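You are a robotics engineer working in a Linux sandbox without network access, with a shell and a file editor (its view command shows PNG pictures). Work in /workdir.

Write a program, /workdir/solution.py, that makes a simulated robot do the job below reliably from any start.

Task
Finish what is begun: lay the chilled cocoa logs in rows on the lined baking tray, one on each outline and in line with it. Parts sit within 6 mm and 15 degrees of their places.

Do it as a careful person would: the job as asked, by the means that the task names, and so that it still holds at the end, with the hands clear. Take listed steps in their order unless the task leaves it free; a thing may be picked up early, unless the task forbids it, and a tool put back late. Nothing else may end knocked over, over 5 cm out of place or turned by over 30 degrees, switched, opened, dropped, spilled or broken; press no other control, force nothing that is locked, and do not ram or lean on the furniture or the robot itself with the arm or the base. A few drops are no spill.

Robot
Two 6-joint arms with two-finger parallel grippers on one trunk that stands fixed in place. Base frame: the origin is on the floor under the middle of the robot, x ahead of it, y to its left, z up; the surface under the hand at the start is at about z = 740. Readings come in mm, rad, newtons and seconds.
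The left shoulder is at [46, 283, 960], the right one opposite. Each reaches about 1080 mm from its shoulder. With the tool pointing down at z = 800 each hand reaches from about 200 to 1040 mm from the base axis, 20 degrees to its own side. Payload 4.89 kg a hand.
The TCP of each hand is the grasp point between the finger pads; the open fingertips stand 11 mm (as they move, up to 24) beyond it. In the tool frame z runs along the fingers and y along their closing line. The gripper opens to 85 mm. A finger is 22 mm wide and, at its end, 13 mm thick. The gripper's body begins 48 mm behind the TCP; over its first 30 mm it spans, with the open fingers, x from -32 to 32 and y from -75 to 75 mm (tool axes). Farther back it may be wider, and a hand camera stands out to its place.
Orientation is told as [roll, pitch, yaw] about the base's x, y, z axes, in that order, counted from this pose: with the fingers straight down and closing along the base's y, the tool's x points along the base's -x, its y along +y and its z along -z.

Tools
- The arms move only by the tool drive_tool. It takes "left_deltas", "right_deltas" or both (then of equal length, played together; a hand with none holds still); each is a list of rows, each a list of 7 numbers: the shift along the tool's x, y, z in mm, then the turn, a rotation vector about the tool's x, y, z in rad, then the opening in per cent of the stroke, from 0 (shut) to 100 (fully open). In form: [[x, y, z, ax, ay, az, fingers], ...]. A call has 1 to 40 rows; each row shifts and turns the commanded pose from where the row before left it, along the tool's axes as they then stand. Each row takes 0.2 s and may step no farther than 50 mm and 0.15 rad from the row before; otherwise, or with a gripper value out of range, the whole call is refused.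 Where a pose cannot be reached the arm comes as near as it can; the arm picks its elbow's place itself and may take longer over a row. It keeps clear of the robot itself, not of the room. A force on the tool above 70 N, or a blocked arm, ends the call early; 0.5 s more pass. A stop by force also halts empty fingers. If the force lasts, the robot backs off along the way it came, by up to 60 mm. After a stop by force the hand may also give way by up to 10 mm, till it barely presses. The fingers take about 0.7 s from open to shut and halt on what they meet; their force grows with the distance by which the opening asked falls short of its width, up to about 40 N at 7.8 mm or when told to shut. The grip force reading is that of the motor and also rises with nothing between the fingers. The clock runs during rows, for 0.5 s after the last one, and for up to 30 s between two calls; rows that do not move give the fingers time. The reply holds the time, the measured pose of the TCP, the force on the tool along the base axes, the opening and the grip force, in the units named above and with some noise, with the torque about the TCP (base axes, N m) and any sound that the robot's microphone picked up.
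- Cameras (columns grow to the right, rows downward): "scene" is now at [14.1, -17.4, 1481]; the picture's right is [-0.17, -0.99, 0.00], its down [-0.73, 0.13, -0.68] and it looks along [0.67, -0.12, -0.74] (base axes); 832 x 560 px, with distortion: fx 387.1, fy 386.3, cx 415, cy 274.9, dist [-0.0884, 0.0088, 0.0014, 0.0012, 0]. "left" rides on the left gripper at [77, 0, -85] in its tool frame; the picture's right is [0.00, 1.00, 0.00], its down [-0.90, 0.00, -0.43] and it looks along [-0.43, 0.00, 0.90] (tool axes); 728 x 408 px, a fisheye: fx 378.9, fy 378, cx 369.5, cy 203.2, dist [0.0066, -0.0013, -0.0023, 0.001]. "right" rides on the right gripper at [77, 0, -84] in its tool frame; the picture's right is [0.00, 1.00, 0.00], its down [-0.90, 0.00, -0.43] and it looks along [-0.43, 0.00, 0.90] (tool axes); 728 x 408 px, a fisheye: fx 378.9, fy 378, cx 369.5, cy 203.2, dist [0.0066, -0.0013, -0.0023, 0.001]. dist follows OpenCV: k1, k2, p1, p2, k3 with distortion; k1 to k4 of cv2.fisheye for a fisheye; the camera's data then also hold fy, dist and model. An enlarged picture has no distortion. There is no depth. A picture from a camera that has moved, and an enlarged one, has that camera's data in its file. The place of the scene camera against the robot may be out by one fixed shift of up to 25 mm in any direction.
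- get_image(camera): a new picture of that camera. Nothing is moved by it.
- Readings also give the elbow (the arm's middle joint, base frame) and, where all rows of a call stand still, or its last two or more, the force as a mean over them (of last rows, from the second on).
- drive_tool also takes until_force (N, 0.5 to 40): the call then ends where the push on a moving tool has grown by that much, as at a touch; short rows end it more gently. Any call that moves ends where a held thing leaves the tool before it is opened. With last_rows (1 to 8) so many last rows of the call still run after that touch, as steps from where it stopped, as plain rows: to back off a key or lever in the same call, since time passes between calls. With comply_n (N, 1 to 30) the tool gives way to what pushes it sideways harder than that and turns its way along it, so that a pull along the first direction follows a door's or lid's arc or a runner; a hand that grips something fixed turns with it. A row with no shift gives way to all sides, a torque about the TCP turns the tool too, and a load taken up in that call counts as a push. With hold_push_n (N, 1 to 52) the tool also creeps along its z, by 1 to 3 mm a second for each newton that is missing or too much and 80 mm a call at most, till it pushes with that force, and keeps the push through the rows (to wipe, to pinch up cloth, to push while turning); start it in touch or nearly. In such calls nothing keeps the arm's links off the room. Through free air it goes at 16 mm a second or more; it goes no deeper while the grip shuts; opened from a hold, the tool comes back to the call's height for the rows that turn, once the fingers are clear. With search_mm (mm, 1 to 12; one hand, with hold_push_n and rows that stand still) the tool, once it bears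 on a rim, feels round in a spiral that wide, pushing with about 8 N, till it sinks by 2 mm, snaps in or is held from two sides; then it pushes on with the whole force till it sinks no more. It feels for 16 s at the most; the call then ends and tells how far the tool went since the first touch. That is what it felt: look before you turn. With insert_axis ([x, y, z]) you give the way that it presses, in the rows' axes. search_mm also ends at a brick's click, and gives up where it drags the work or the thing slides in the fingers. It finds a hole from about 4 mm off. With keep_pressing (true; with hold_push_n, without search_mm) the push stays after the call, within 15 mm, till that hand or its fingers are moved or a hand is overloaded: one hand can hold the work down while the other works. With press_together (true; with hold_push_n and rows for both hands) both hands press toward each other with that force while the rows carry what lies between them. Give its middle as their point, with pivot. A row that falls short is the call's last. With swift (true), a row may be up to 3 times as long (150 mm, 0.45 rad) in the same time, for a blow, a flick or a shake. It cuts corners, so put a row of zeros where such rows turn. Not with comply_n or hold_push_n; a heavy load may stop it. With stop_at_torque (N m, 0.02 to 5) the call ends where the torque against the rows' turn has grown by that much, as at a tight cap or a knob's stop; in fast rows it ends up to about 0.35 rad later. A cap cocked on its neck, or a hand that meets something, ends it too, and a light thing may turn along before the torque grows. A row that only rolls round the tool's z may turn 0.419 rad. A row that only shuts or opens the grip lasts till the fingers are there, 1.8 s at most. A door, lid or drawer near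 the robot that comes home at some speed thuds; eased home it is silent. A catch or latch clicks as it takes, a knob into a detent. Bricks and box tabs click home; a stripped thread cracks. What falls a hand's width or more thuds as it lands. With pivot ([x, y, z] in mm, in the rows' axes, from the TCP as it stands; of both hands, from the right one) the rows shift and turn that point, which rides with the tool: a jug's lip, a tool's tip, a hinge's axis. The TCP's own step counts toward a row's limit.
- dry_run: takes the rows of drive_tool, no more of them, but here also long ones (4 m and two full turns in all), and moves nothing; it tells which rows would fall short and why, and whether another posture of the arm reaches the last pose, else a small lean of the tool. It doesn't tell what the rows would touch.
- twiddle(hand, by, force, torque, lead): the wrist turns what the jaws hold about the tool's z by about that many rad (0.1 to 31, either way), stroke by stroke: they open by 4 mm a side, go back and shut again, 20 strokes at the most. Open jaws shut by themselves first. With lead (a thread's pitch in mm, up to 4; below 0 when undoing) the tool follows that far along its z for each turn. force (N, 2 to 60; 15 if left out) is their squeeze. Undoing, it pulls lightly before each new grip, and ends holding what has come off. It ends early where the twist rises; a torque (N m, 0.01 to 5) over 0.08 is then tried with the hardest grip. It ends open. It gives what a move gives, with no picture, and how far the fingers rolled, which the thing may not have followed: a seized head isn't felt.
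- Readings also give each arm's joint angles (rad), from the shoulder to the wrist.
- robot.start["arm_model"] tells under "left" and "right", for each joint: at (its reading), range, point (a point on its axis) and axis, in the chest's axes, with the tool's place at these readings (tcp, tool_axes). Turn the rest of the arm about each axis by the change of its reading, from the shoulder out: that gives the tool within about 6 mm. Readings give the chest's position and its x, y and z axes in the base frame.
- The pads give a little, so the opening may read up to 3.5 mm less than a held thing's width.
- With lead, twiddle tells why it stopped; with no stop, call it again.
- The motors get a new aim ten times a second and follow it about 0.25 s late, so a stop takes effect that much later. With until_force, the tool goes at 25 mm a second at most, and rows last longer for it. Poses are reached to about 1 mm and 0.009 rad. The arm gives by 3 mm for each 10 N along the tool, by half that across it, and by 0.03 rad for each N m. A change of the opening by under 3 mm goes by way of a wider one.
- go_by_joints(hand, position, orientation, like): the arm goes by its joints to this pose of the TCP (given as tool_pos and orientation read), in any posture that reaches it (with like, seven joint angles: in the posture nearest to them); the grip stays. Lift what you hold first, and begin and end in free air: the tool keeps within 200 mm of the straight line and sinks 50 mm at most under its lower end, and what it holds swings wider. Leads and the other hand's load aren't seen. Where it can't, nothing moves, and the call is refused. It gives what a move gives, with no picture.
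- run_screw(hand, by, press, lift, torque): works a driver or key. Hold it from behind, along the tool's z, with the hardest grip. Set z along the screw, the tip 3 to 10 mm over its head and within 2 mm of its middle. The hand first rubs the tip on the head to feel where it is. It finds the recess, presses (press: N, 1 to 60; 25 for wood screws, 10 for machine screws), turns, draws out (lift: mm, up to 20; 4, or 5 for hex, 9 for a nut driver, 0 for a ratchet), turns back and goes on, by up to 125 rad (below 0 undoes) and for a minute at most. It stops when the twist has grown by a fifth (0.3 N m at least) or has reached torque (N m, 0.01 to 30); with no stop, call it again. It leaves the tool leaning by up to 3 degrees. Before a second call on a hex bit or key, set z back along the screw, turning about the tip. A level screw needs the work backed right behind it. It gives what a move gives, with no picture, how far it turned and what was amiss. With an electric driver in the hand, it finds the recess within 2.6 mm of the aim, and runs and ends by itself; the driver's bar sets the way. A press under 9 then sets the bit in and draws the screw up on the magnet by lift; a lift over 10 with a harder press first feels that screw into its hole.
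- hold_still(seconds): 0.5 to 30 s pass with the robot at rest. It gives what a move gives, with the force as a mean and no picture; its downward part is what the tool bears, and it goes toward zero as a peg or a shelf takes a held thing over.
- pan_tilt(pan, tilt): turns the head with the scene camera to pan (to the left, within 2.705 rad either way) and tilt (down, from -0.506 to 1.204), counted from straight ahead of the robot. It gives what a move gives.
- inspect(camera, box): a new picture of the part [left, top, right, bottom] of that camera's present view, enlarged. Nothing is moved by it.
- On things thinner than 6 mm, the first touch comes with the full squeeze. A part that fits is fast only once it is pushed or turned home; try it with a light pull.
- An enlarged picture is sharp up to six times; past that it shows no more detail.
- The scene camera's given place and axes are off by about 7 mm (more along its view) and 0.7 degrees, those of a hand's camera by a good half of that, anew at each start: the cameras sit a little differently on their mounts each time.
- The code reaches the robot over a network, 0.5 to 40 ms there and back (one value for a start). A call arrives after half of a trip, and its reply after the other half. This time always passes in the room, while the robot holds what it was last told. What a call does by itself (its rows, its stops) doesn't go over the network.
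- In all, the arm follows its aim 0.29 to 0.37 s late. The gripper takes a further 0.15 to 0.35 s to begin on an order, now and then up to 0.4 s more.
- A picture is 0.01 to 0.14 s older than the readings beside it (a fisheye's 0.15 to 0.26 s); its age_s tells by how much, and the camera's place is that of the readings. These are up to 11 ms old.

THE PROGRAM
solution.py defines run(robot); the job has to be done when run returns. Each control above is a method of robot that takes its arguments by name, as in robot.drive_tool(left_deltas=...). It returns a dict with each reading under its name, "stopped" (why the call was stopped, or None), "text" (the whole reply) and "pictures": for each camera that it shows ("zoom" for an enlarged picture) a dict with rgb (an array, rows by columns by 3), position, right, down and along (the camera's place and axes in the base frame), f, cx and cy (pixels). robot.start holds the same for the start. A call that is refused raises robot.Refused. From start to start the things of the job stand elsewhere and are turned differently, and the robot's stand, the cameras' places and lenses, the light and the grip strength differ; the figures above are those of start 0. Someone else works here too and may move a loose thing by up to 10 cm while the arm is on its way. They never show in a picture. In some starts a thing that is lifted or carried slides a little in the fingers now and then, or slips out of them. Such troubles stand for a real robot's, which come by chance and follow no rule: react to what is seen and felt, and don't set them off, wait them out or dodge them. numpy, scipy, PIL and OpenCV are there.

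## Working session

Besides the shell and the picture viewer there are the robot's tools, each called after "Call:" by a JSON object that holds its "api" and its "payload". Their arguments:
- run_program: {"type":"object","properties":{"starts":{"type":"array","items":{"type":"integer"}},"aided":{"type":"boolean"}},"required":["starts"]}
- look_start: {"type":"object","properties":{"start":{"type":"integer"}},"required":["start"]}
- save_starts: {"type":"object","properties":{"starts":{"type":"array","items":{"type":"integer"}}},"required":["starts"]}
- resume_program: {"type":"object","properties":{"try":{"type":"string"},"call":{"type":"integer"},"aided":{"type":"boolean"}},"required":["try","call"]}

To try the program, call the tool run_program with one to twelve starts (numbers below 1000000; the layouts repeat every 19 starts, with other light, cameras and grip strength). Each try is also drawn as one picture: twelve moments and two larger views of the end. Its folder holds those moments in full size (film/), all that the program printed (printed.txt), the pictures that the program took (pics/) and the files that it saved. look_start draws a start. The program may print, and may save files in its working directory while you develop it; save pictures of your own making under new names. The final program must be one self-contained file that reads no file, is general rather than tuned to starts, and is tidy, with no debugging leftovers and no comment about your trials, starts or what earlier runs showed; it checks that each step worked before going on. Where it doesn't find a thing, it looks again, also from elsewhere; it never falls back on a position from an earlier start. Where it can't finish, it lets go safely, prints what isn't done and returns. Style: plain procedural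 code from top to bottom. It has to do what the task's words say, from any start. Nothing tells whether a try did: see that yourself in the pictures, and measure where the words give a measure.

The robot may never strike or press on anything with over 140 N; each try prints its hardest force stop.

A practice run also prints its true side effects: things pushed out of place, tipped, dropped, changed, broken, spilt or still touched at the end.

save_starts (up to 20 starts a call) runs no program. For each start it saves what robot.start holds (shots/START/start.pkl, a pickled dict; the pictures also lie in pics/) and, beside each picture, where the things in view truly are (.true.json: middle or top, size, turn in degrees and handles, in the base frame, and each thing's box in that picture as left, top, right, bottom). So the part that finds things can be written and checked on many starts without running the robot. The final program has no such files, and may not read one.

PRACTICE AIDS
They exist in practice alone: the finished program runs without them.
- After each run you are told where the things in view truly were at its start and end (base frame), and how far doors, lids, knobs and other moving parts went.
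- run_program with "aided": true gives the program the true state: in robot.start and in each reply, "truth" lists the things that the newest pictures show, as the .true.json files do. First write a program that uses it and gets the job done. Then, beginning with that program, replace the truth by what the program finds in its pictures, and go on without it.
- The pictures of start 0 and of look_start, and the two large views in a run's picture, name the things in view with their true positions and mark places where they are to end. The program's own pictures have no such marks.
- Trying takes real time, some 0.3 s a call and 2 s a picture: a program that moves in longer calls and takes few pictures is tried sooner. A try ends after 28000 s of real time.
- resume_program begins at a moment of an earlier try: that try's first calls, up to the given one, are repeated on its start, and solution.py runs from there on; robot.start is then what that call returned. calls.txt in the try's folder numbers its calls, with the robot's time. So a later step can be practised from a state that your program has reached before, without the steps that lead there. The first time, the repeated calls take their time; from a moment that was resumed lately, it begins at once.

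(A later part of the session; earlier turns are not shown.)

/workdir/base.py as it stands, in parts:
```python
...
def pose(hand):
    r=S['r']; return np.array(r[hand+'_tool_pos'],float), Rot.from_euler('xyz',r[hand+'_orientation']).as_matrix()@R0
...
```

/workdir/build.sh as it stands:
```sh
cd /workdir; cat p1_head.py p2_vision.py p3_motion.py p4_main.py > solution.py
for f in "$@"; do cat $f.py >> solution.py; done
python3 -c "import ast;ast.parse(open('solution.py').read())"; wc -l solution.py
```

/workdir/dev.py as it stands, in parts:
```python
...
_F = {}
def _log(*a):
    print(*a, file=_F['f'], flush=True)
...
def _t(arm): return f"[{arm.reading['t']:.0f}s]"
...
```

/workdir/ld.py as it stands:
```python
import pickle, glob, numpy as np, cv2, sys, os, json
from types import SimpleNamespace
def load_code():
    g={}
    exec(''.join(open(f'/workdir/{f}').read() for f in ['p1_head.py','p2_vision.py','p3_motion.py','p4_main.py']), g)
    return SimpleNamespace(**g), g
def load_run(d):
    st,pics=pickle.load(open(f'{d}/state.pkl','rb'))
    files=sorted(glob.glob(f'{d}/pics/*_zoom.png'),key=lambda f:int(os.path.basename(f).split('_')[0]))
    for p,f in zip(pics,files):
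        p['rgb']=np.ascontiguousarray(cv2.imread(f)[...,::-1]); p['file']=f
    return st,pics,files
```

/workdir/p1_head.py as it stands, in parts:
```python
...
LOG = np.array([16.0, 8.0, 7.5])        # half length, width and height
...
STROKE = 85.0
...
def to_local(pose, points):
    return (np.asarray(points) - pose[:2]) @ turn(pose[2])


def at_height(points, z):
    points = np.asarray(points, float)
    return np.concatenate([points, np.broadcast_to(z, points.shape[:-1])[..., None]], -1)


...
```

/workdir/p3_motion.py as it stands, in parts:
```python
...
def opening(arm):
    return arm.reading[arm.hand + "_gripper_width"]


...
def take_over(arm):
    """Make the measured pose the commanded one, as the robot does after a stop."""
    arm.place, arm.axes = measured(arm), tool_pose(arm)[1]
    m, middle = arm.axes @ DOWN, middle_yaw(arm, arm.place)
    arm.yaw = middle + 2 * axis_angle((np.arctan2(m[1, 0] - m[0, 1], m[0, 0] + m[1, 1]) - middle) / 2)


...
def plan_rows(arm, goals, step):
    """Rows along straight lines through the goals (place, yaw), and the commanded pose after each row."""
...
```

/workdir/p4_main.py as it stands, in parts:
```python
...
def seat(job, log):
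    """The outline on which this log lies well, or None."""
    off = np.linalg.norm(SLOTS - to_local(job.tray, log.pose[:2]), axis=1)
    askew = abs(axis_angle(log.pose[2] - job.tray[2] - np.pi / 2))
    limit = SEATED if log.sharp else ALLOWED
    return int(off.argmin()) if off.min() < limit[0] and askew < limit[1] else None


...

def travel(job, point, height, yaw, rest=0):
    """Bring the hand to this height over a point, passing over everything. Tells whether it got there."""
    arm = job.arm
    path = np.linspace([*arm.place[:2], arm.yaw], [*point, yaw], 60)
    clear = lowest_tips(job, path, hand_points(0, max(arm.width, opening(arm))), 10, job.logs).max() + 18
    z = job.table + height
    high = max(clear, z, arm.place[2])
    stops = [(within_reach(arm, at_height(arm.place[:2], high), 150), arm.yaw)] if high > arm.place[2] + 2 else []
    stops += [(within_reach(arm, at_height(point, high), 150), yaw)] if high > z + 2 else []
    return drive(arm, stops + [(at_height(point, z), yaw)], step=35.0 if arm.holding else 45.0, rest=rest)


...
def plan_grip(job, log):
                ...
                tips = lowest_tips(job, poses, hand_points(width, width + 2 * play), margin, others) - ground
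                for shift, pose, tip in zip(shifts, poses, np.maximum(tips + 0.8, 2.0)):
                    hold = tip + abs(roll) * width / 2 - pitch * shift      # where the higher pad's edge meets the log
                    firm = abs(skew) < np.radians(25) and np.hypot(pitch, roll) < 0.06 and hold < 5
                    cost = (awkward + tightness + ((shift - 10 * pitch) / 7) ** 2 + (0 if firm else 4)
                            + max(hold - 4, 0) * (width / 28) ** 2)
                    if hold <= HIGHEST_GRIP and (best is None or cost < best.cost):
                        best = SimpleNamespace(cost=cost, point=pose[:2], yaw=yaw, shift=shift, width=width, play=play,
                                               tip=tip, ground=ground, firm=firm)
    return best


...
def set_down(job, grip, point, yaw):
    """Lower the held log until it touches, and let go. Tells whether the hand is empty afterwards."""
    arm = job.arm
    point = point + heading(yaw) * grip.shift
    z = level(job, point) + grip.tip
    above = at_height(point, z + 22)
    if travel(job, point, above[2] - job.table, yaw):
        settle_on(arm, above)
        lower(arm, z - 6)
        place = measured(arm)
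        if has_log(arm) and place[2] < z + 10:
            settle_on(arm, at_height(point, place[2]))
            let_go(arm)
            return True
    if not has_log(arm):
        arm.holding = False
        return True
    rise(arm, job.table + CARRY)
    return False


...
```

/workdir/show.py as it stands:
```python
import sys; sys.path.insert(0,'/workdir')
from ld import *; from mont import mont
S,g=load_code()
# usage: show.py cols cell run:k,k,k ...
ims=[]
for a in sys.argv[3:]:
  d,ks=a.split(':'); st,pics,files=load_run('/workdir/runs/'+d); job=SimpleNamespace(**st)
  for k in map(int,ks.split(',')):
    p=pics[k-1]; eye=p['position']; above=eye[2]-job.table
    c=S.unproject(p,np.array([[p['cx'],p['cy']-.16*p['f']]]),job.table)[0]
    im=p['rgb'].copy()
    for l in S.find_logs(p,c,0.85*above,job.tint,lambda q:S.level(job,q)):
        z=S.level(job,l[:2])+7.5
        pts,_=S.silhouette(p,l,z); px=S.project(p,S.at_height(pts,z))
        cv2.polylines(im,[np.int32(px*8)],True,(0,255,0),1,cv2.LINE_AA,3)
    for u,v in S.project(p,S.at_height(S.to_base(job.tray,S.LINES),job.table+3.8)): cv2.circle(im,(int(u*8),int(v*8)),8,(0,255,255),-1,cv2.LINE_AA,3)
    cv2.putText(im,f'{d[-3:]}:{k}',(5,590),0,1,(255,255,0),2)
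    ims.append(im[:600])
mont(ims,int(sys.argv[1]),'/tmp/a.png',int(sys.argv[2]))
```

```bash
cd /workdir; for d in runs/014*; do echo == $d; grep "RIG\|!!\|unreach\|Error\|nothing" $d/log.txt | sed 's/firm False//; s/play 5//; s/the commanded pose is now the measured one//' | cut -c1-170; done
```

```text
== runs/014_start105
RIG r 215 ang -21 skew 0 cost 4.6 shift -4 w 16  tip 5.2  yaw -0.22 w 16.0 ok
RIG r 168 ang 76 skew -90 cost 6.6 shift -6 w 32  tip 7.1  yaw 0.20 w 31.7 LOST
RIG r 222 ang -32 skew 0 cost 4.6 shift -4 w 16  tip 5.2  yaw -1.18 w 16.3 ok
RIG r 230 ang 40 skew 0 cost 4.5 shift -4 w 16  tip 5.2  yaw 0.55 w 16.0 ok
RIG r 182 ang 38 skew 0 cost 5.0 shift -6 w 16  tip 7.2  yaw 0.47 w 16.2 ok
RIG r 205 ang -76 skew -90 cost 6.1 shift 4 w 32  tip 5.5  yaw -3.38 w 32.3 ok
RIG r 234 ang 63 skew 90 cost 6.0 shift -4 w 32  tip 4.5  yaw -0.96 w 32.0 ok
RIG r 175 ang 67 skew 90 cost 6.5 shift -6 w 32  tip 7.0  yaw -0.51 w 32.4 LOST
RIG r 237 ang 24 skew 0 cost 4.4 shift -4 w 16  tip 4.3  yaw 0.35 w 16.0 ok
RIG r 232 ang -88 skew -90 cost 5.9 shift 4 w 32  tip 4.3  yaw -3.77 w 32.5 ok
RIG r 237 ang -36 skew 0 cost 4.5 shift -4 w 16  tip 4.6  yaw -0.63 w 15.9 ok
RIG r 189 ang -38 skew 0 cost 5.0 shift -6 w 16  tip 6.9  yaw -0.83 w 15.9 ok
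RIG r 221 ang -52 skew 10 cost 5.2 shift -6 w 18  tip 6.6  yaw -0.81 w 16.5 ok
RIG r 232 ang -18 skew 0 cost 4.5 shift -4 w 16  tip 4.4  yaw -0.51 w 15.9 ok
RIG r 200 ang -2 skew 0 cost 4.7 shift -4 w 16  tip 5.6  yaw -0.24 w 16.1 ok
RIG r 225 ang 56 skew -10 cost 5.6 shift -6 w 18  tip 7.4  yaw 0.59 w 16.4 ok
== runs/014_start58
RIG r 987 ang -13 skew 0 cost 4.5 shift 4 w 16  tip 4.3  yaw -0.02 w 15.9 ok
[122s]   !! drive short stopped in row 1 (right hand): the held thing left the tool;  goal None at [963.3 -13.9 745.9] w 15.8
RIG r 988 ang 60 skew -20 cost 5.8 shift -4 w 21  tip 5.3  yaw -2.02 w 15.8 ok
RIG r 1010 ang -34 skew 0 cost 4.8 shift 6 w 16  tip 6.4  yaw -0.31 w 15.9 ok
RIG r 1017 ang 80 skew 90 cost 6.2 shift 4 w 32  tip 5.7  yaw -0.06 w 32.0 ok
RIG r 966 ang -33 skew 0 cost 4.3 shift 2 w 16  tip 3.6  yaw -0.51 w 16.1 ok
RIG r 1017 ang 29 skew -0 cost 4.8 shift 6 w 16  tip 6.5  yaw 0.67 w 16.2 ok
RIG r 997 ang 16 skew 0 cost 4.5 shift 4 w 16  tip 4.8  yaw 0.29 w 16.3 ok
RIG r 1027 ang 25 skew 0 cost 4.9 shift 6 w 16  tip 7.0  yaw 0.31 w 16.3 ok
RIG r 1000 ang 11 skew 0 cost 4.5 shift 4 w 16  tip 4.9  yaw 0.29 w 15.8 ok
RIG r 998 ang 47 skew -10 cost 5.0 shift 4 w 18  tip 5.7  yaw 0.67 w 16.2 ok
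RIG r 1025 ang -26 skew -0 cost 5.0 shift 6 w 16  tip 6.9  yaw -0.53 w 15.9 ok
RIG r 1041 ang -28 skew -0 cost 5.5 shift 8 w 16  tip 9.3  yaw -0.55 w 16.1 LOST
RIG r 1000 ang -80 skew -90 cost 6.1 shift 4 w 32  tip 4.8  yaw 0.25 w 32.2 ok
RIG r 979 ang 37 skew 0 cost 4.4 shift 4 w 16  tip 4.6  yaw 0.65 w 16.1 ok
RIG r 989 ang 74 skew -90 cost 6.0 shift 4 w 32  tip 4.4  yaw -0.25 w 32.0 ok
RIG r 1010 ang 7 skew 0 cost 4.6 shift 4 w 16  tip 5.3  yaw 0.04 w 15.9 ok
RIG r 1015 ang 49 skew -10 cost 5.4 shift 6 w 18  tip 7.3  yaw 0.61 w 16.0 ok
== runs/014_start66
RIG r 1024 ang 52 skew -10 cost 6.1 shift 8 w 18  tip 9.8  yaw 1.04 w 16.3 LOST
RIG r 1018 ang -76 skew -90 cost 6.3 shift 6 w 32  tip 5.9  yaw 0.31 w 32.2 LOST
RIG r 1027 ang -39 skew 10 cost 5.4 shift 6 w 18  tip 7.2  yaw -0.34 w 16.2 ok
RIG r 972 ang 17 skew -0 cost 4.3 shift 2 w 16  tip 3.5  yaw 0.35 w 16.2 ok
RIG r 1031 ang -31 skew -0 cost 5.3 shift 6 w 16  tip 7.8  yaw -0.49 w 16.0 LOST
RIG r 986 ang 12 skew 0 cost 4.4 shift 2 w 16  tip 4.1  yaw 0.47 w 16.0 ok
RIG r 1022 ang -40 skew 10 cost 5.3 shift 6 w 18  tip 7.0  yaw -0.49 w 16.0 ok
RIG r 1028 ang 40 skew -10 cost 5.4 shift 6 w 18  tip 7.5  yaw 0.81 w 16.4 ok
RIG r 967 ang -68 skew 0 cost 5.4 shift 2 w 16  tip 6.7  yaw -0.96 w 16.2 ok
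RIG r 972 ang 36 skew 0 cost 4.3 shift 2 w 16  tip 4.1  yaw 0.86 w 16.0 ok
RIG r 978 ang -4 skew 0 cost 4.3 shift 2 w 16  tip 3.7  yaw 0.22 w 16.1 ok
RIG r 988 ang 32 skew 0 cost 4.5 shift 4 w 16  tip 4.8  yaw 0.84 w 16.3 ok
RIG r 982 ang 42 skew 0 cost 4.5 shift 4 w 16  tip 5.5  yaw 0.81 w 15.8 ok
RIG r 965 ang -14 skew 0 cost 4.3 shift 2 w 16  tip 3.1  yaw -0.18 w 16.0 ok
RIG r 983 ang 61 skew -20 cost 5.7 shift 4 w 21  tip 5.3  yaw 0.87 w 16.3 ok
RIG r 1026 ang 89 skew -90 cost 6.4 shift 6 w 32  tip 6.2  yaw 0.08 w 32.2 LOST
RIG r 1003 ang -46 skew 10 cost 5.1 shift 6 w 18  tip 6.1  yaw -0.63 w 16.7 ok
== runs/014_start68
RIG r 1034 ang -66 skew 90 cost 6.6 shift 6 w 32  tip 7.5  yaw 0.75 w 32.4 ok
RIG r 976 ang 30 skew -0 cost 4.4 shift 2 w 16  tip 4.1  yaw 0.90 w 16.1 ok
RIG r 1054 ang 41 skew -40 cost 8.5 shift 6 w 26  tip 8.0  yaw 0.40 w 26.6 ok
RIG r 988 ang -75 skew -90 cost 5.9 shift -4 w 32  tip 4.3  yaw -2.59 w 32.4 ok
RIG r 977 ang 72 skew 90 cost 5.9 shift 2 w 32  tip 3.7  yaw -0.41 w 32.0 ok
RIG r 1028 ang 22 skew 0 cost 4.9 shift 6 w 16  tip 6.9  yaw 0.57 w 16.0 ok
RIG r 995 ang 67 skew -90 cost 6.1 shift 4 w 32  tip 4.9  yaw -0.06 w 32.3 ok
RIG r 992 ang -90 skew 90 cost 6.0 shift 4 w 32  tip 4.4  yaw 0.16 w 32.5 ok
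RIG r 989 ang 43 skew 0 cost 4.6 shift 6 w 16  tip 6.1  yaw 0.92 w 16.0 LOST
RIG r 1035 ang -39 skew 10 cost 5.7 shift 8 w 18  tip 8.2  yaw -0.32 w 16.4 ok
RIG r 966 ang -41 skew 0 cost 4.3 shift 2 w 16  tip 4.1  yaw -0.80 w 15.9 ok
RIG r 988 ang 4 skew 0 cost 4.4 shift 2 w 16  tip 4.1  yaw 0.20 w 16.2 ok
RIG r 971 ang 14 skew 0 cost 4.3 shift 2 w 16  tip 3.5  yaw 0.20 w 16.0 ok
RIG r 1032 ang 27 skew 0 cost 5.1 shift 6 w 16  tip 7.5  yaw 0.53 w 16.1 ok
RIG r 1021 ang -60 skew -90 cost 6.4 shift -6 w 32  tip 6.9  yaw -2.30 w 32.0 ok
RIG r 994 ang -69 skew -90 cost 6.0 shift -4 w 32  tip 4.8  yaw -2.93 w 32.1 LOST
RIG r 1026 ang 5 skew 0 cost 4.8 shift 6 w 16  tip 6.3  yaw 0.37 w 15.9 LOST
RIG r 1024 ang -36 skew 10 cost 5.3 shift 6 w 18  tip 6.8  yaw -0.59 w 16.1 LOST
```

```bash
cd /workdir; grep -h -B3 LOST runs/014*/log.txt | grep -v "^--\|RIG\| pick" | cut -c1-120; grep -B3 -A4 LOST runs/014_start105/log.txt | cut -c1-140 | head -16
```

```text
[137s]   put aside at [330.6 -55.3]
[139s]     -> seen pic 18 logs 28 open 12
[460s]   put aside at [521.  -19.5]
[462s]     -> seen pic 36 logs 28 open 12
[625s]   put aside at [552.6 -61.5]
[627s]     -> seen pic 45 logs 28 open 12
[81s]   put aside at [333.1 109.7]
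[83s]     -> seen pic 11 logs 28 open 12
[134s]   put aside at [577.6 -37.6]
[136s]     -> seen pic 14 logs 28 open 12
[288s]   put aside at [631.  -87.1]
[291s]     -> seen pic 23 logs 28 open 12
[855s]   put aside at [559.5 -23.2]
[857s]     -> seen pic 56 logs 28 open 12
[467s]   put aside at [506.9  24. ]
[470s]     -> seen pic 34 logs 28 open 12
[819s]   put aside at [ 648.1 -110.4]
[821s]     -> seen pic 55 logs 28 open 12
[872s]   put aside at [511.3  21.5]
[874s]     -> seen pic 58 logs 28 open 12
[926s]   put aside at [611.3 -67.1]
[928s]     -> seen pic 61 logs 28 open 12
[128s] pick [ 402.7 -171.6] pic 17 cost 6.6 shift -6 w 32 play 5 tip 6.4 firm False yaw 0.20 held 31.7 16.6
[137s]   put aside at [330.6 -55.3]
[139s]     -> seen pic 18 logs 28 open 12
RIG r 168 ang 76 skew -90 cost 6.6 shift -6 w 32 play 5 tip 7.1 firm False yaw 0.20 w 31.7 LOST
[153s] pick [453.4  -3.2] pic 19 cost 0.0 shift 0 w 16 play 5 tip 0.9 firm True yaw -0.20 held 15.9 16.6
[183s] pick [ 602.5 -143. ] pic 20 cost 4.6 shift -4 w 16 play 5 tip 5.8 firm False yaw -1.18 held 16.3 17.5
[193s]   put aside at [648.8 -66. ]
[195s]     -> seen pic 21 logs 28 open 12
--
[450s] pick [ 494.5 -150.3] pic 35 cost 6.5 shift -6 w 32 play 5 tip 7.7 firm False yaw -0.51 held 32.4 16.6
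[460s]   put aside at [521.  -19.5]
[462s]     -> seen pic 36 logs 28 open 12
RIG r 175 ang 67 skew 90 cost 6.5 shift -6 w 32 play 5 tip 7.0 firm False yaw -0.51 w 32.4 LOST
[477s] pick [481.9  62.8] pic 37 cost 0.0 shift 0 w 16 play 5 tip 2.0 firm True yaw 0.88 held 15.9 16.8
[501s]   touch (empty) above goal by -1.6
[506s] pick [490.8 -87.1] pic 38 cost 4.4 shift -4 w 16 play 5 tip 3.7 firm False yaw 0.35 held 16.0 17.2
```

```bash
cd /workdir; python3 - <<'E'
s=open('p4_main.py').read()
s=s.replace('''def travel(job, point, height, yaw, rest=0):
    """Bring the hand to this height over a point, passing over everything. Tells whether it got there."""''','''def travel(job, point, height, yaw, rest=0, hang=0.0):
    """Bring the hand to this height over a point, passing over everything. Tells whether it got there."""''')
s=s.replace("10, job.logs).max() + 18\n","10, job.logs).max() + 18 + hang\n")
s=s.replace("tip=tip, ground=ground, firm=firm)","tip=tip, ground=ground, firm=firm, droop=LOG[0] * abs(pitch))")
s=s.replace("""    above = at_height(point, z + 22)
    if travel(job, point, above[2] - job.table, yaw):""","""    above = at_height(point, z + grip.droop + 22)
    if travel(job, point, above[2] - job.table, yaw, hang=grip.tip + grip.droop):""")
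s=s.replace("place[2] < z + 10:","place[2] < z + grip.droop + 10:")
open('p4_main.py','w').write(s)
E
cat > drop.py <<'E'

_drive0 = drive
def drive(arm, goals, step=45.0, rest=0, **guard):
    job = _F.get('job')
    rng = _F.setdefault('rng', np.random.default_rng(int(abs(arm.robot.start['right_tool_pos'][0]) * 10 + arm.robot.start['pictures']['scene']['rgb'].sum()) % 99991))
    if job and arm.holding and goals and not guard and _F.get('drops', 0) < 5:
        rows, poses = plan_rows(arm, goals, step)
        laid = [l.pose[:2] for l in job.logs if seat(job, l) is not None]
        over = [k for k, p in enumerate(poses[:36]) if k >= 2 and min(np.linalg.norm(p[0][:2] - q) for q in laid) < 30]
        if len(rows) > 4 and rng.random() < (0.6 if over else 0.1):
            k = int(rng.choice(over)) if over else int(rng.integers(2, min(len(rows), 36)))
            rows = rows[:k + 2]
            for r in rows[k - 1:]: r[6] = 100 * (opening(arm) + 10) / STROKE
            rows.append([0.0] * 6 + [100 * arm.width / STROKE])
            arm.reading = arm.robot.drive_tool(**{arm.hand + '_deltas': rows})
            take_over(arm); _F['drops'] = _F.get('drops', 0) + 1
            _log(_t(arm), '  ## DROP near', to_local(job.tray, poses[k][0][:2]))
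            return False
    return _drive0(arm, goals, step=step, rest=rest, **guard)
E
sh build.sh dev drop
```

```text
1248 solution.py
```

Call:
{"api": "run_program", "payload": {"starts": [62,69,72,61,60]}}

```text
start 62: the program ran to its end; ended at 1437 s after 1236 calls; force stops 0; side effects: none; picture: runs/015_start62/film.png
truly, at the start (base frame, mm): chilled cocoa log middle [564.0, 88.0, 751.0], turned -45.0 degrees; chilled cocoa log middle [590.0, 62.0, 751.0], turned -45.0 degrees; chilled cocoa log middle [615.0, 37.0, 751.0], turned -45.0 degrees; chilled cocoa log middle [641.0, 11.0, 751.0], turned -45.0 degrees; chilled cocoa log middle [666.0, -14.0, 751.0], turned -45.0 degrees; chilled cocoa log middle [692.0, -40.0, 751.0], turned -45.0 degrees; chilled cocoa log middle [717.0, -65.0, 751.0], turned -45.0 degrees; chilled cocoa log middle [528.0, 51.0, 751.0], turned -45.0 degrees; chilled cocoa log middle [553.0, 25.0, 751.0], turned -45.0 degrees; chilled cocoa log middle [578.0, 0.0, 751.0], turned -45.0 degrees; chilled cocoa log middle [604.0, -25.0, 751.0], turned -45.0 degrees; chilled cocoa log middle [629.0, -51.0, 751.0], turned -45.0 degrees; chilled cocoa log middle [655.0, -76.0, 751.0], turned -45.0 degrees; chilled cocoa log middle [680.0, -102.0, 751.0], turned -45.0 degrees; chilled cocoa log middle [491.0, 14.0, 751.0], turned -45.0 degrees; chilled cocoa log middle [516.0, -11.0, 751.0], turned -45.0 degrees
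truly, at the end (base frame, mm): chilled cocoa log middle [564.0, 88.0, 751.0], turned -45.0 degrees; chilled cocoa log middle [590.0, 62.0, 751.0], turned -45.0 degrees; chilled cocoa log middle [615.0, 37.0, 751.0], turned -46.0 degrees; chilled cocoa log middle [641.0, 11.0, 751.0], turned -43.0 degrees; chilled cocoa log middle [667.0, -17.0, 751.0], turned -49.0 degrees; chilled cocoa log middle [693.0, -36.0, 751.0], turned -46.0 degrees; chilled cocoa log middle [717.0, -65.0, 751.0], turned -45.0 degrees; chilled cocoa log middle [528.0, 51.0, 751.0], turned -45.0 degrees; chilled cocoa log middle [553.0, 25.0, 751.0], turned -45.0 degrees; chilled cocoa log middle [578.0, 0.0, 751.0], turned -45.0 degrees; chilled cocoa log middle [594.0, -26.0, 751.0], turned -36.0 degrees; chilled cocoa log middle [629.0, -52.0, 751.0], turned -46.0 degrees; chilled cocoa log middle [707.0, 77.0, 747.0], turned 135.0 degrees; chilled cocoa log middle [680.0, -102.0, 751.0], turned -45.0 degrees; chilled cocoa log middle [491.0, 14.0, 751.0], turned -45.0 degrees; chilled cocoa log middle [516.0, -11.0, 751.0], turned -45.0 degrees
Not done: too many attempts went wrong.
Outlines without a log (row, place): [(2, 4), (2, 6), (3, 3), (3, 4), (3, 5), (3, 6), (3, 7), (4, 1), (4, 2), (4, 3), (4, 4), (4, 5), (4, 6), (4, 7)]

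start 69: the program ran to its end; ended at 1542 s after 1321 calls; force stops 0; side effects: none; picture: runs/015_start69/film.png
truly, at the start (base frame, mm): chilled cocoa log middle [494.0, 229.0, 751.0], turned -45.0 degrees; chilled cocoa log middle [519.0, 204.0, 751.0], turned -45.0 degrees; chilled cocoa log middle [544.0, 178.0, 751.0], turned -45.0 degrees; chilled cocoa log middle [570.0, 153.0, 751.0], turned -45.0 degrees; chilled cocoa log middle [595.0, 127.0, 751.0], turned -45.0 degrees; chilled cocoa log middle [621.0, 102.0, 751.0], turned -45.0 degrees; chilled cocoa log middle [646.0, 76.0, 751.0], turned -45.0 degrees; chilled cocoa log middle [457.0, 192.0, 751.0], turned -45.0 degrees; chilled cocoa log middle [482.0, 167.0, 751.0], turned -45.0 degrees; chilled cocoa log middle [508.0, 141.0, 751.0], turned -45.0 degrees; chilled cocoa log middle [533.0, 116.0, 751.0], turned -45.0 degrees; chilled cocoa log middle [559.0, 91.0, 751.0], turned -45.0 degrees; chilled cocoa log middle [584.0, 65.0, 751.0], turned -45.0 degrees; chilled cocoa log middle [610.0, 40.0, 751.0], turned -45.0 degrees; chilled cocoa log middle [420.0, 156.0, 751.0], turned -45.0 degrees; chilled cocoa log middle [445.0, 130.0, 751.0], turned -45.0 degrees
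truly, at the end (base frame, mm): chilled cocoa log middle [494.0, 229.0, 751.0], turned -45.0 degrees; chilled cocoa log middle [519.0, 204.0, 751.0], turned -45.0 degrees; chilled cocoa log middle [544.0, 178.0, 751.0], turned -45.0 degrees; chilled cocoa log middle [570.0, 153.0, 751.0], turned -45.0 degrees; chilled cocoa log middle [668.0, 185.0, 747.0], turned -45.0 degrees; chilled cocoa log middle [622.0, 103.0, 751.0], turned -49.0 degrees; chilled cocoa log middle [646.0, 76.0, 751.0], turned -45.0 degrees; chilled cocoa log middle [457.0, 192.0, 751.0], turned -45.0 degrees; chilled cocoa log middle [482.0, 167.0, 751.0], turned -45.0 degrees; chilled cocoa log middle [508.0, 141.0, 751.0], turned -45.0 degrees; chilled cocoa log middle [532.0, 117.0, 751.0], turned -45.0 degrees; chilled cocoa log middle [546.0, 102.0, 752.0], turned -60.0 degrees; chilled cocoa log middle [619.0, 240.0, 747.0], turned -45.0 degrees; chilled cocoa log middle [610.0, 40.0, 751.0], turned -45.0 degrees; chilled cocoa log middle [420.0, 156.0, 751.0], turned -45.0 degrees; chilled cocoa log middle [445.0, 130.0, 751.0], turned -45.0 degrees
Not done: too many attempts went wrong.
Outlines without a log (row, place): [(1, 5), (2, 4), (2, 5), (2, 6), (3, 4), (3, 5), (3, 6), (3, 7), (4, 1), (4, 2), (4, 3), (4, 4), (4, 5), (4, 6), (4, 7)]

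start 72: the program ran to its end; ended at 1613 s after 1289 calls; force stops 0; side effects: none; picture: runs/015_start72/film.png
truly, at the start (base frame, mm): chilled cocoa log middle [494.0, 229.0, 751.0], turned -45.0 degrees; chilled cocoa log middle [519.0, 204.0, 751.0], turned -45.0 degrees; chilled cocoa log middle [544.0, 178.0, 751.0], turned -45.0 degrees; chilled cocoa log middle [570.0, 153.0, 751.0], turned -45.0 degrees; chilled cocoa log middle [595.0, 127.0, 751.0], turned -45.0 degrees; chilled cocoa log middle [621.0, 102.0, 751.0], turned -45.0 degrees; chilled cocoa log middle [646.0, 76.0, 751.0], turned -45.0 degrees; chilled cocoa log middle [457.0, 192.0, 751.0], turned -45.0 degrees; chilled cocoa log middle [482.0, 167.0, 751.0], turned -45.0 degrees; chilled cocoa log middle [508.0, 141.0, 751.0], turned -45.0 degrees; chilled cocoa log middle [533.0, 116.0, 751.0], turned -45.0 degrees; chilled cocoa log middle [559.0, 91.0, 751.0], turned -45.0 degrees; chilled cocoa log middle [584.0, 65.0, 751.0], turned -45.0 degrees; chilled cocoa log middle [610.0, 40.0, 751.0], turned -45.0 degrees; chilled cocoa log middle [420.0, 156.0, 751.0], turned -45.0 degrees; chilled cocoa log middle [445.0, 130.0, 751.0], turned -45.0 degrees
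truly, at the end (base frame, mm): chilled cocoa log middle [494.0, 229.0, 751.0], turned -45.0 degrees; chilled cocoa log middle [518.0, 204.0, 751.0], turned -44.0 degrees; chilled cocoa log middle [545.0, 178.0, 751.0], turned -45.0 degrees; chilled cocoa log middle [571.0, 151.0, 751.0], turned -45.0 degrees; chilled cocoa log middle [595.0, 127.0, 751.0], turned -45.0 degrees; chilled cocoa log middle [621.0, 102.0, 751.0], turned -45.0 degrees; chilled cocoa log middle [646.0, 76.0, 751.0], turned -45.0 degrees; chilled cocoa log middle [457.0, 192.0, 751.0], turned -45.0 degrees; chilled cocoa log middle [482.0, 167.0, 751.0], turned -45.0 degrees; chilled cocoa log middle [505.0, 142.0, 751.0], turned -41.0 degrees; chilled cocoa log middle [534.0, 115.0, 751.0], turned -45.0 degrees; chilled cocoa log middle [534.0, 144.0, 752.0], turned -136.0 degrees; chilled cocoa log middle [561.0, 293.0, 747.0], turned -45.0 degrees; chilled cocoa log middle [610.0, 40.0, 751.0], turned -45.0 degrees; chilled cocoa log middle [420.0, 156.0, 751.0], turned -45.0 degrees; chilled cocoa log middle [445.0, 130.0, 751.0], turned -45.0 degrees
Not done: too many attempts went wrong.
Outlines without a log (row, place): [(2, 5), (2, 6), (3, 5), (3, 6), (3, 7), (4, 1), (4, 2), (4, 3), (4, 4), (4, 5), (4, 6), (4, 7)]

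start 61: the program ran to its end; ended at 681 s after 500 calls; force stops 0; side effects: none; picture: runs/015_start61/film.png
truly, at the start (base frame, mm): chilled cocoa log middle [564.0, 158.0, 751.0], turned -45.0 degrees; chilled cocoa log middle [590.0, 133.0, 751.0], turned -45.0 degrees; chilled cocoa log middle [615.0, 107.0, 751.0], turned -45.0 degrees; chilled cocoa log middle [641.0, 82.0, 751.0], turned -45.0 degrees; chilled cocoa log middle [666.0, 57.0, 751.0], turned -45.0 degrees; chilled cocoa log middle [692.0, 31.0, 751.0], turned -45.0 degrees; chilled cocoa log middle [717.0, 6.0, 751.0], turned -45.0 degrees; chilled cocoa log middle [528.0, 122.0, 751.0], turned -45.0 degrees; chilled cocoa log middle [553.0, 96.0, 751.0], turned -45.0 degrees; chilled cocoa log middle [578.0, 71.0, 751.0], turned -45.0 degrees; chilled cocoa log middle [604.0, 45.0, 751.0], turned -45.0 degrees; chilled cocoa log middle [629.0, 20.0, 751.0], turned -45.0 degrees; chilled cocoa log middle [655.0, -6.0, 751.0], turned -45.0 degrees; chilled cocoa log middle [680.0, -31.0, 751.0], turned -45.0 degrees; chilled cocoa log middle [491.0, 85.0, 751.0], turned -45.0 degrees; chilled cocoa log middle [516.0, 59.0, 751.0], turned -45.0 degrees
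truly, at the end (base frame, mm): chilled cocoa log middle [564.0, 158.0, 751.0], turned -45.0 degrees; chilled cocoa log middle [590.0, 133.0, 751.0], turned -45.0 degrees; chilled cocoa log middle [615.0, 107.0, 751.0], turned -45.0 degrees; chilled cocoa log middle [539.0, 35.0, 751.0], turned -39.0 degrees; chilled cocoa log middle [666.0, 57.0, 751.0], turned -45.0 degrees; chilled cocoa log middle [692.0, 31.0, 751.0], turned -45.0 degrees; chilled cocoa log middle [717.0, 6.0, 751.0], turned -45.0 degrees; chilled cocoa log middle [528.0, 122.0, 751.0], turned -45.0 degrees; chilled cocoa log middle [552.0, 98.0, 751.0], turned -49.0 degrees; chilled cocoa log middle [580.0, 71.0, 751.0], turned -45.0 degrees; chilled cocoa log middle [603.0, 44.0, 751.0], turned -45.0 degrees; chilled cocoa log middle [629.0, 20.0, 751.0], turned -45.0 degrees; chilled cocoa log middle [655.0, -6.0, 751.0], turned -45.0 degrees; chilled cocoa log middle [680.0, -31.0, 751.0], turned -45.0 degrees; chilled cocoa log middle [491.0, 85.0, 751.0], turned -45.0 degrees; chilled cocoa log middle [516.0, 59.0, 751.0], turned -45.0 degrees
Not done: no more logs were found that could be picked up.
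Outlines without a log (row, place): [(4, 7)]

start 60: the program ran to its end; ended at 1512 s after 1214 calls; force stops 0; side effects: none; picture: runs/015_start60/film.png
truly, at the start (base frame, mm): chilled cocoa log middle [494.0, 229.0, 751.0], turned -45.0 degrees; chilled cocoa log middle [519.0, 204.0, 751.0], turned -45.0 degrees; chilled cocoa log middle [544.0, 178.0, 751.0], turned -45.0 degrees; chilled cocoa log middle [570.0, 153.0, 751.0], turned -45.0 degrees; chilled cocoa log middle [595.0, 127.0, 751.0], turned -45.0 degrees; chilled cocoa log middle [621.0, 102.0, 751.0], turned -45.0 degrees; chilled cocoa log middle [646.0, 76.0, 751.0], turned -45.0 degrees; chilled cocoa log middle [457.0, 192.0, 751.0], turned -45.0 degrees; chilled cocoa log middle [482.0, 167.0, 751.0], turned -45.0 degrees; chilled cocoa log middle [508.0, 141.0, 751.0], turned -45.0 degrees; chilled cocoa log middle [533.0, 116.0, 751.0], turned -45.0 degrees; chilled cocoa log middle [559.0, 91.0, 751.0], turned -45.0 degrees; chilled cocoa log middle [584.0, 65.0, 751.0], turned -45.0 degrees; chilled cocoa log middle [610.0, 40.0, 751.0], turned -45.0 degrees; chilled cocoa log middle [420.0, 156.0, 751.0], turned -45.0 degrees; chilled cocoa log middle [445.0, 130.0, 751.0], turned -45.0 degrees
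truly, at the end (base frame, mm): chilled cocoa log middle [493.0, 229.0, 751.0], turned -45.0 degrees; chilled cocoa log middle [518.0, 206.0, 751.0], turned -50.0 degrees; chilled cocoa log middle [540.0, 180.0, 751.0], turned -40.0 degrees; chilled cocoa log middle [569.0, 151.0, 751.0], turned -40.0 degrees; chilled cocoa log middle [594.0, 126.0, 751.0], turned -45.0 degrees; chilled cocoa log middle [621.0, 102.0, 751.0], turned -45.0 degrees; chilled cocoa log middle [646.0, 77.0, 751.0], turned -45.0 degrees; chilled cocoa log middle [457.0, 192.0, 751.0], turned -45.0 degrees; chilled cocoa log middle [482.0, 167.0, 751.0], turned -45.0 degrees; chilled cocoa log middle [507.0, 142.0, 751.0], turned -44.0 degrees; chilled cocoa log middle [534.0, 114.0, 751.0], turned -44.0 degrees; chilled cocoa log middle [558.0, 91.0, 751.0], turned -45.0 degrees; chilled cocoa log middle [584.0, 65.0, 751.0], turned -45.0 degrees; chilled cocoa log middle [609.0, 40.0, 751.0], turned -45.0 degrees; chilled cocoa log middle [420.0, 156.0, 751.0], turned -45.0 degrees; chilled cocoa log middle [445.0, 130.0, 751.0], turned -45.0 degrees
Not done: too many attempts went wrong.
Outlines without a log (row, place): [(1, 3), (3, 3), (3, 4), (3, 5), (3, 6), (3, 7), (4, 1), (4, 2), (4, 3), (4, 4), (4, 5), (4, 6), (4, 7)]
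```

```bash
cd /workdir; for d in 62 69 60; do echo == $d; grep -v "seen pic\|low liner\|calibr" runs/015_start$d/log.txt | sed 's/the commanded pose is now the measured one//; s/cost [0-9.]* //' | cut -c1-130 | head -24; done
```

```text
== 62
[37s]   touch (empty) above goal by 9.6
  sheet share 1.0 moved [-3.3  1.3] pic 9
[62s] survey pic 10 logs 28 open 12 sheet [289.7   9.5] [(96, 198), (-21, 182), (274, -170), (257, -114), (252, 23), (301, 102), (
[78s] pick [-21.2 182. ] pic 11 shift 0 w 16 play 5 tip 2.2 firm True yaw -1.53 held 16.0 17.7
[82s]   ## DROP near [-31.7  57.4]
[84s]     -> slot 9 off [-0.2  0.6] -0.1deg pic 12 logs 27 open 13
[101s] pick [ 2.9 23.8] pic 13 shift 0 w 16 play 2.2 tip 1.6 firm True yaw 0.69 held 16.2 16.2
[112s]     -> slot 10 off [ 0.5 -0.2] 1.0deg pic 15 logs 28 open 12
[115s] pick [-20.   55.4] pic 16 None (planned None) held 60.2 0.0
[128s] pick [ 97.4 197. ] pic 17 shift 0 w 16 play 5 tip 1.8 firm True yaw -0.43 held 15.8 17.2
[131s]   ## DROP near [ 8.6 69.4]
[133s]     -> slot 2 off [ 16.  -22.7] -77.7deg pic 18 logs 27 open 12
[148s] pick [170.7 179.5] pic 19 shift 0 w 16 play 5 tip 1.6 firm True yaw -0.88 held 16.1 17.8
[152s]   ## DROP near [-1.7 34.9]
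[154s]     -> slot 10 off [-6.5 -6.9] 8.9deg pic 20 logs 26 open 13
[157s] pick [-6.2 19. ] pic 21 None (planned None) held 60.9 0.1
[162s] pick [14.9 35. ] pic 22 None (planned None) held 60.9 0.0
[176s] pick [251.5  22.8] pic 23 shift 0 w 16 play 5 tip 2.6 firm True yaw 0.55 held 16.0 17.8
[179s]   ## DROP near [62.6 48.7]
[181s]     -> slot 4 off [ 2.  -1.7] -3.6deg pic 24 logs 28 open 14
[195s] pick [70.  22.2] pic 25 shift -6 w 16 play 3 tip 2.2 firm True yaw 0.86 held 16.0 16.2
[199s]   ## DROP near [ -0.1 165.1]
[199s]   put aside at [  1.4 163. ]
[201s]     -> slot 3 off [11.7 24.9] 2.1deg pic 27 logs 28 open 14
== 69
[35s]   touch (empty) above goal by 16.2
  sheet share 0.98 moved [-4.   0.1] pic 8
[52s] survey pic 9 logs 28 open 12 sheet [290.2  10.2] [(140, -156), (278, 239), (113, 211), (443, -156), (418, -111), (405, -25),
[70s] pick [ 140.3 -155.8] pic 10 shift -8 w 21 play 4 tip 1.6 firm True yaw -0.10 held 16.2 16.4
[84s]     -> slot 16 off [1.8 1. ] 0.0deg pic 12 logs 28 open 11
[98s] pick [239.3 -39.9] pic 13 shift 0 w 16 play 5 tip 1.6 firm True yaw 0.63 held 16.0 19.2
[102s]   ## DROP near [30.2  0.1]
[104s]     -> slot 10 off [-0.2  0.2] -1.1deg pic 14 logs 27 open 11
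[115s]   touch (empty) above goal by -2.2
[119s] pick [254.5   7.3] pic 15 shift 0 w 16 play 5 tip 1.5 firm True yaw 1.04 held 16.1 19.2
[122s]   ## DROP near [-0.  6.]
[124s]     -> slot 10 off [-0.2  0.2] -1.1deg pic 16 logs 27 open 12
[139s] pick [61.   7.7] pic 17 shift 0 w 32 play 5 tip 2.2 firm False yaw -0.10 held 32.0 17.3
[142s]   ## DROP near [ 66.  107.5]
[142s]   put aside at [ 67.5 140.9]
[144s]     -> slot 4 off [11.6 21.4] 42.8deg pic 18 logs 26 open 14
[158s] pick [31.8 78.7] pic 19 shift -2 w 32 play 3 tip 1.9 firm False yaw -0.38 held 32.8 17.7
[167s]   put aside at [ 35.6 173.6]
[172s] pick [47.7 99.5] pic 21 None (planned None) held 60.3 0.1
[188s] pick [17.5 29.3] pic 22 shift 6 w 32 play 5 tip 1.9 firm False yaw -0.79 held 32.0 17.4
[191s]   ## DROP near [ 4.1 87.8]
[191s]   put aside at [ -5.3 114.2]
[192s]     -> slot 3 off [-0.1 -0.2] -0.0deg pic 23 logs 27 open 13
[208s] pick [124.2 -15.8] pic 24 shift -8 w 21 play 2.2 tip 4.8 firm True yaw -1.26 held 15.8 16.1
== 60
[38s]   touch (empty) above goal by 12.8
  sheet share 0.89 moved [-5.4 -3.1] pic 8
[56s] survey pic 9 logs 28 open 12 sheet [290.   10.1] [(421, 169), (297, 257), (110, 219), (59, 257), (-7, 236), (455, -67), (464
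[75s] pick [ -7.1 235.5] pic 10 shift 0 w 16 play 5 tip 2.1 firm True yaw 0.61 held 16.0 22.7
[79s]   ## DROP near [-31.7  38.8]
[80s]     -> slot 9 off [0.1 0.4] -0.0deg pic 11 logs 27 open 12
[96s] pick [108.  220.2] pic 12 shift 0 w 16 play 5 tip 1.9 firm True yaw 0.96 held 15.9 23.2
[99s]   ## DROP near [-0.4 59.3]
[101s]     -> slot 10 off [-0.1  0.3] -0.0deg pic 13 logs 26 open 12
[117s] pick [249.5  50.4] pic 14 shift 0 w 16 play 5 tip 1.8 firm True yaw 2.06 held 16.1 22.7
[120s]   ## DROP near [122.9  30.3]
[121s]     -> slot 13 off [-0.5  0.2] -0.0deg pic 15 logs 26 open 12
[137s] pick [167.6  46. ] pic 16 shift -2 w 18 play 5 tip 1.8 firm True yaw 2.42 held 15.8 10.4
[141s]   ## DROP near [-36.   6.]
[143s]     -> slot 9 off [-0.1  0.3] -0.0deg pic 17 logs 26 open 12
[158s] pick [-13.    1.6] pic 18 shift -6 w 32 play 4 tip 2.2 firm False yaw 0.76 held 32.7 23.2
[161s]   ## DROP near [-10.1  97.8]
[161s]   put aside at [ -7.9 131.6]
[163s]     -> slot 4 off [-17.1  26.9] 30.4deg pic 19 logs 28 open 13
[166s] pick [-30.2  77.2] pic 20 None (planned None) held 60.4 0.0
[169s] pick [-56.6  61.8] pic 21 None (planned None) held 60.4 0.1
[172s] pick [ 18.9 104.9] pic 22 None (planned None) held 60.4 0.0
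[193s] pick [ 58.9 256.4] pic 23 shift 2 w 16 play 5 tip 1.7 firm False yaw 1.20 held 15.8 24.5
[201s]   put aside at [ 57.7 216. ]
```

```bash
cd /workdir; python3 show.py 4 400 015_start62:12,16,18,22,27,60 015_start69:14,21,60 015_start60:11,22,60; for d in 62 69 60 72; do echo == $d;  grep -v "seen pic\|low liner\|calibr" runs/015_start$d/log.txt | sed 's/cost [0-9.]* //' | cut -c1-110 | tail -5; done
```

```text
== 62
[1395s] pick [ -0.3 171.4] pic 166 shift 0 w 16 play 5 tip 2.5 firm True yaw 0.79 held 16.0 17.5
[1406s]   put aside at [ -4.8 166.7]
[1421s] pick [  0.3 170.4] pic 169 shift 0 w 16 play 5 tip 2.3 firm True yaw 0.79 held 16.0 17.3
[1432s]   put aside at [ -5.  166.1]
END [1437s] open [10, 12, 16, 17, 18, 19, 20, 21, 22, 23, 24, 25, 26, 27] logs 28 worst 348.1 76.6 real 2253 p
== 69
[1495s] pick [ 44.  173.2] pic 174 shift 0 w 16 play 5 tip 2.1 firm True yaw 0.79 held 16.0 18.3
[1505s]   put aside at [ 45.4 174.3]
[1522s] pick [ 43.2 174.3] pic 177 shift 0 w 16 play 5 tip 1.8 firm True yaw 0.77 held 15.7 18.8
[1538s]   put aside at [ 47.4 171.7]
END [1542s] open [4, 10, 11, 12, 17, 18, 19, 20, 21, 22, 23, 24, 25, 26, 27] logs 26 worst 375.0 90.0 real 236
== 60
[1470s] pick [-28.7 174.5] pic 168 shift 0 w 16 play 5 tip 1.7 firm True yaw 0.77 held 16.0 23.1
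[1480s]   put aside at [-28.9 172.7]
[1495s] pick [-28.7 173.2] pic 171 shift 0 w 16 play 5 tip 1.9 firm True yaw 0.77 held 15.9 23.0
[1507s]   put aside at [-29.1 172. ]
END [1512s] open [2, 16, 17, 18, 19, 20, 21, 22, 23, 24, 25, 26, 27] logs 28 worst 355.8 87.7 real 2236 pics 1
== 72
[1571s] pick [-104.   171.8] pic 175 shift 0 w 16 play 5 tip 1.4 firm True yaw 0.80 held 16.0 25.9
[1582s]   put aside at [-107.1  171.2]
[1597s] pick [-105.6  171.3] pic 178 shift 0 w 16 play 5 tip 1.9 firm True yaw 0.80 held 16.6 26.2
[1609s]   put aside at [-107.5  170.6]
END [1613s] open [11, 12, 18, 19, 20, 21, 22, 23, 24, 25, 26, 27] logs 28 worst 351.7 89.9 real 2445 pics 180
```

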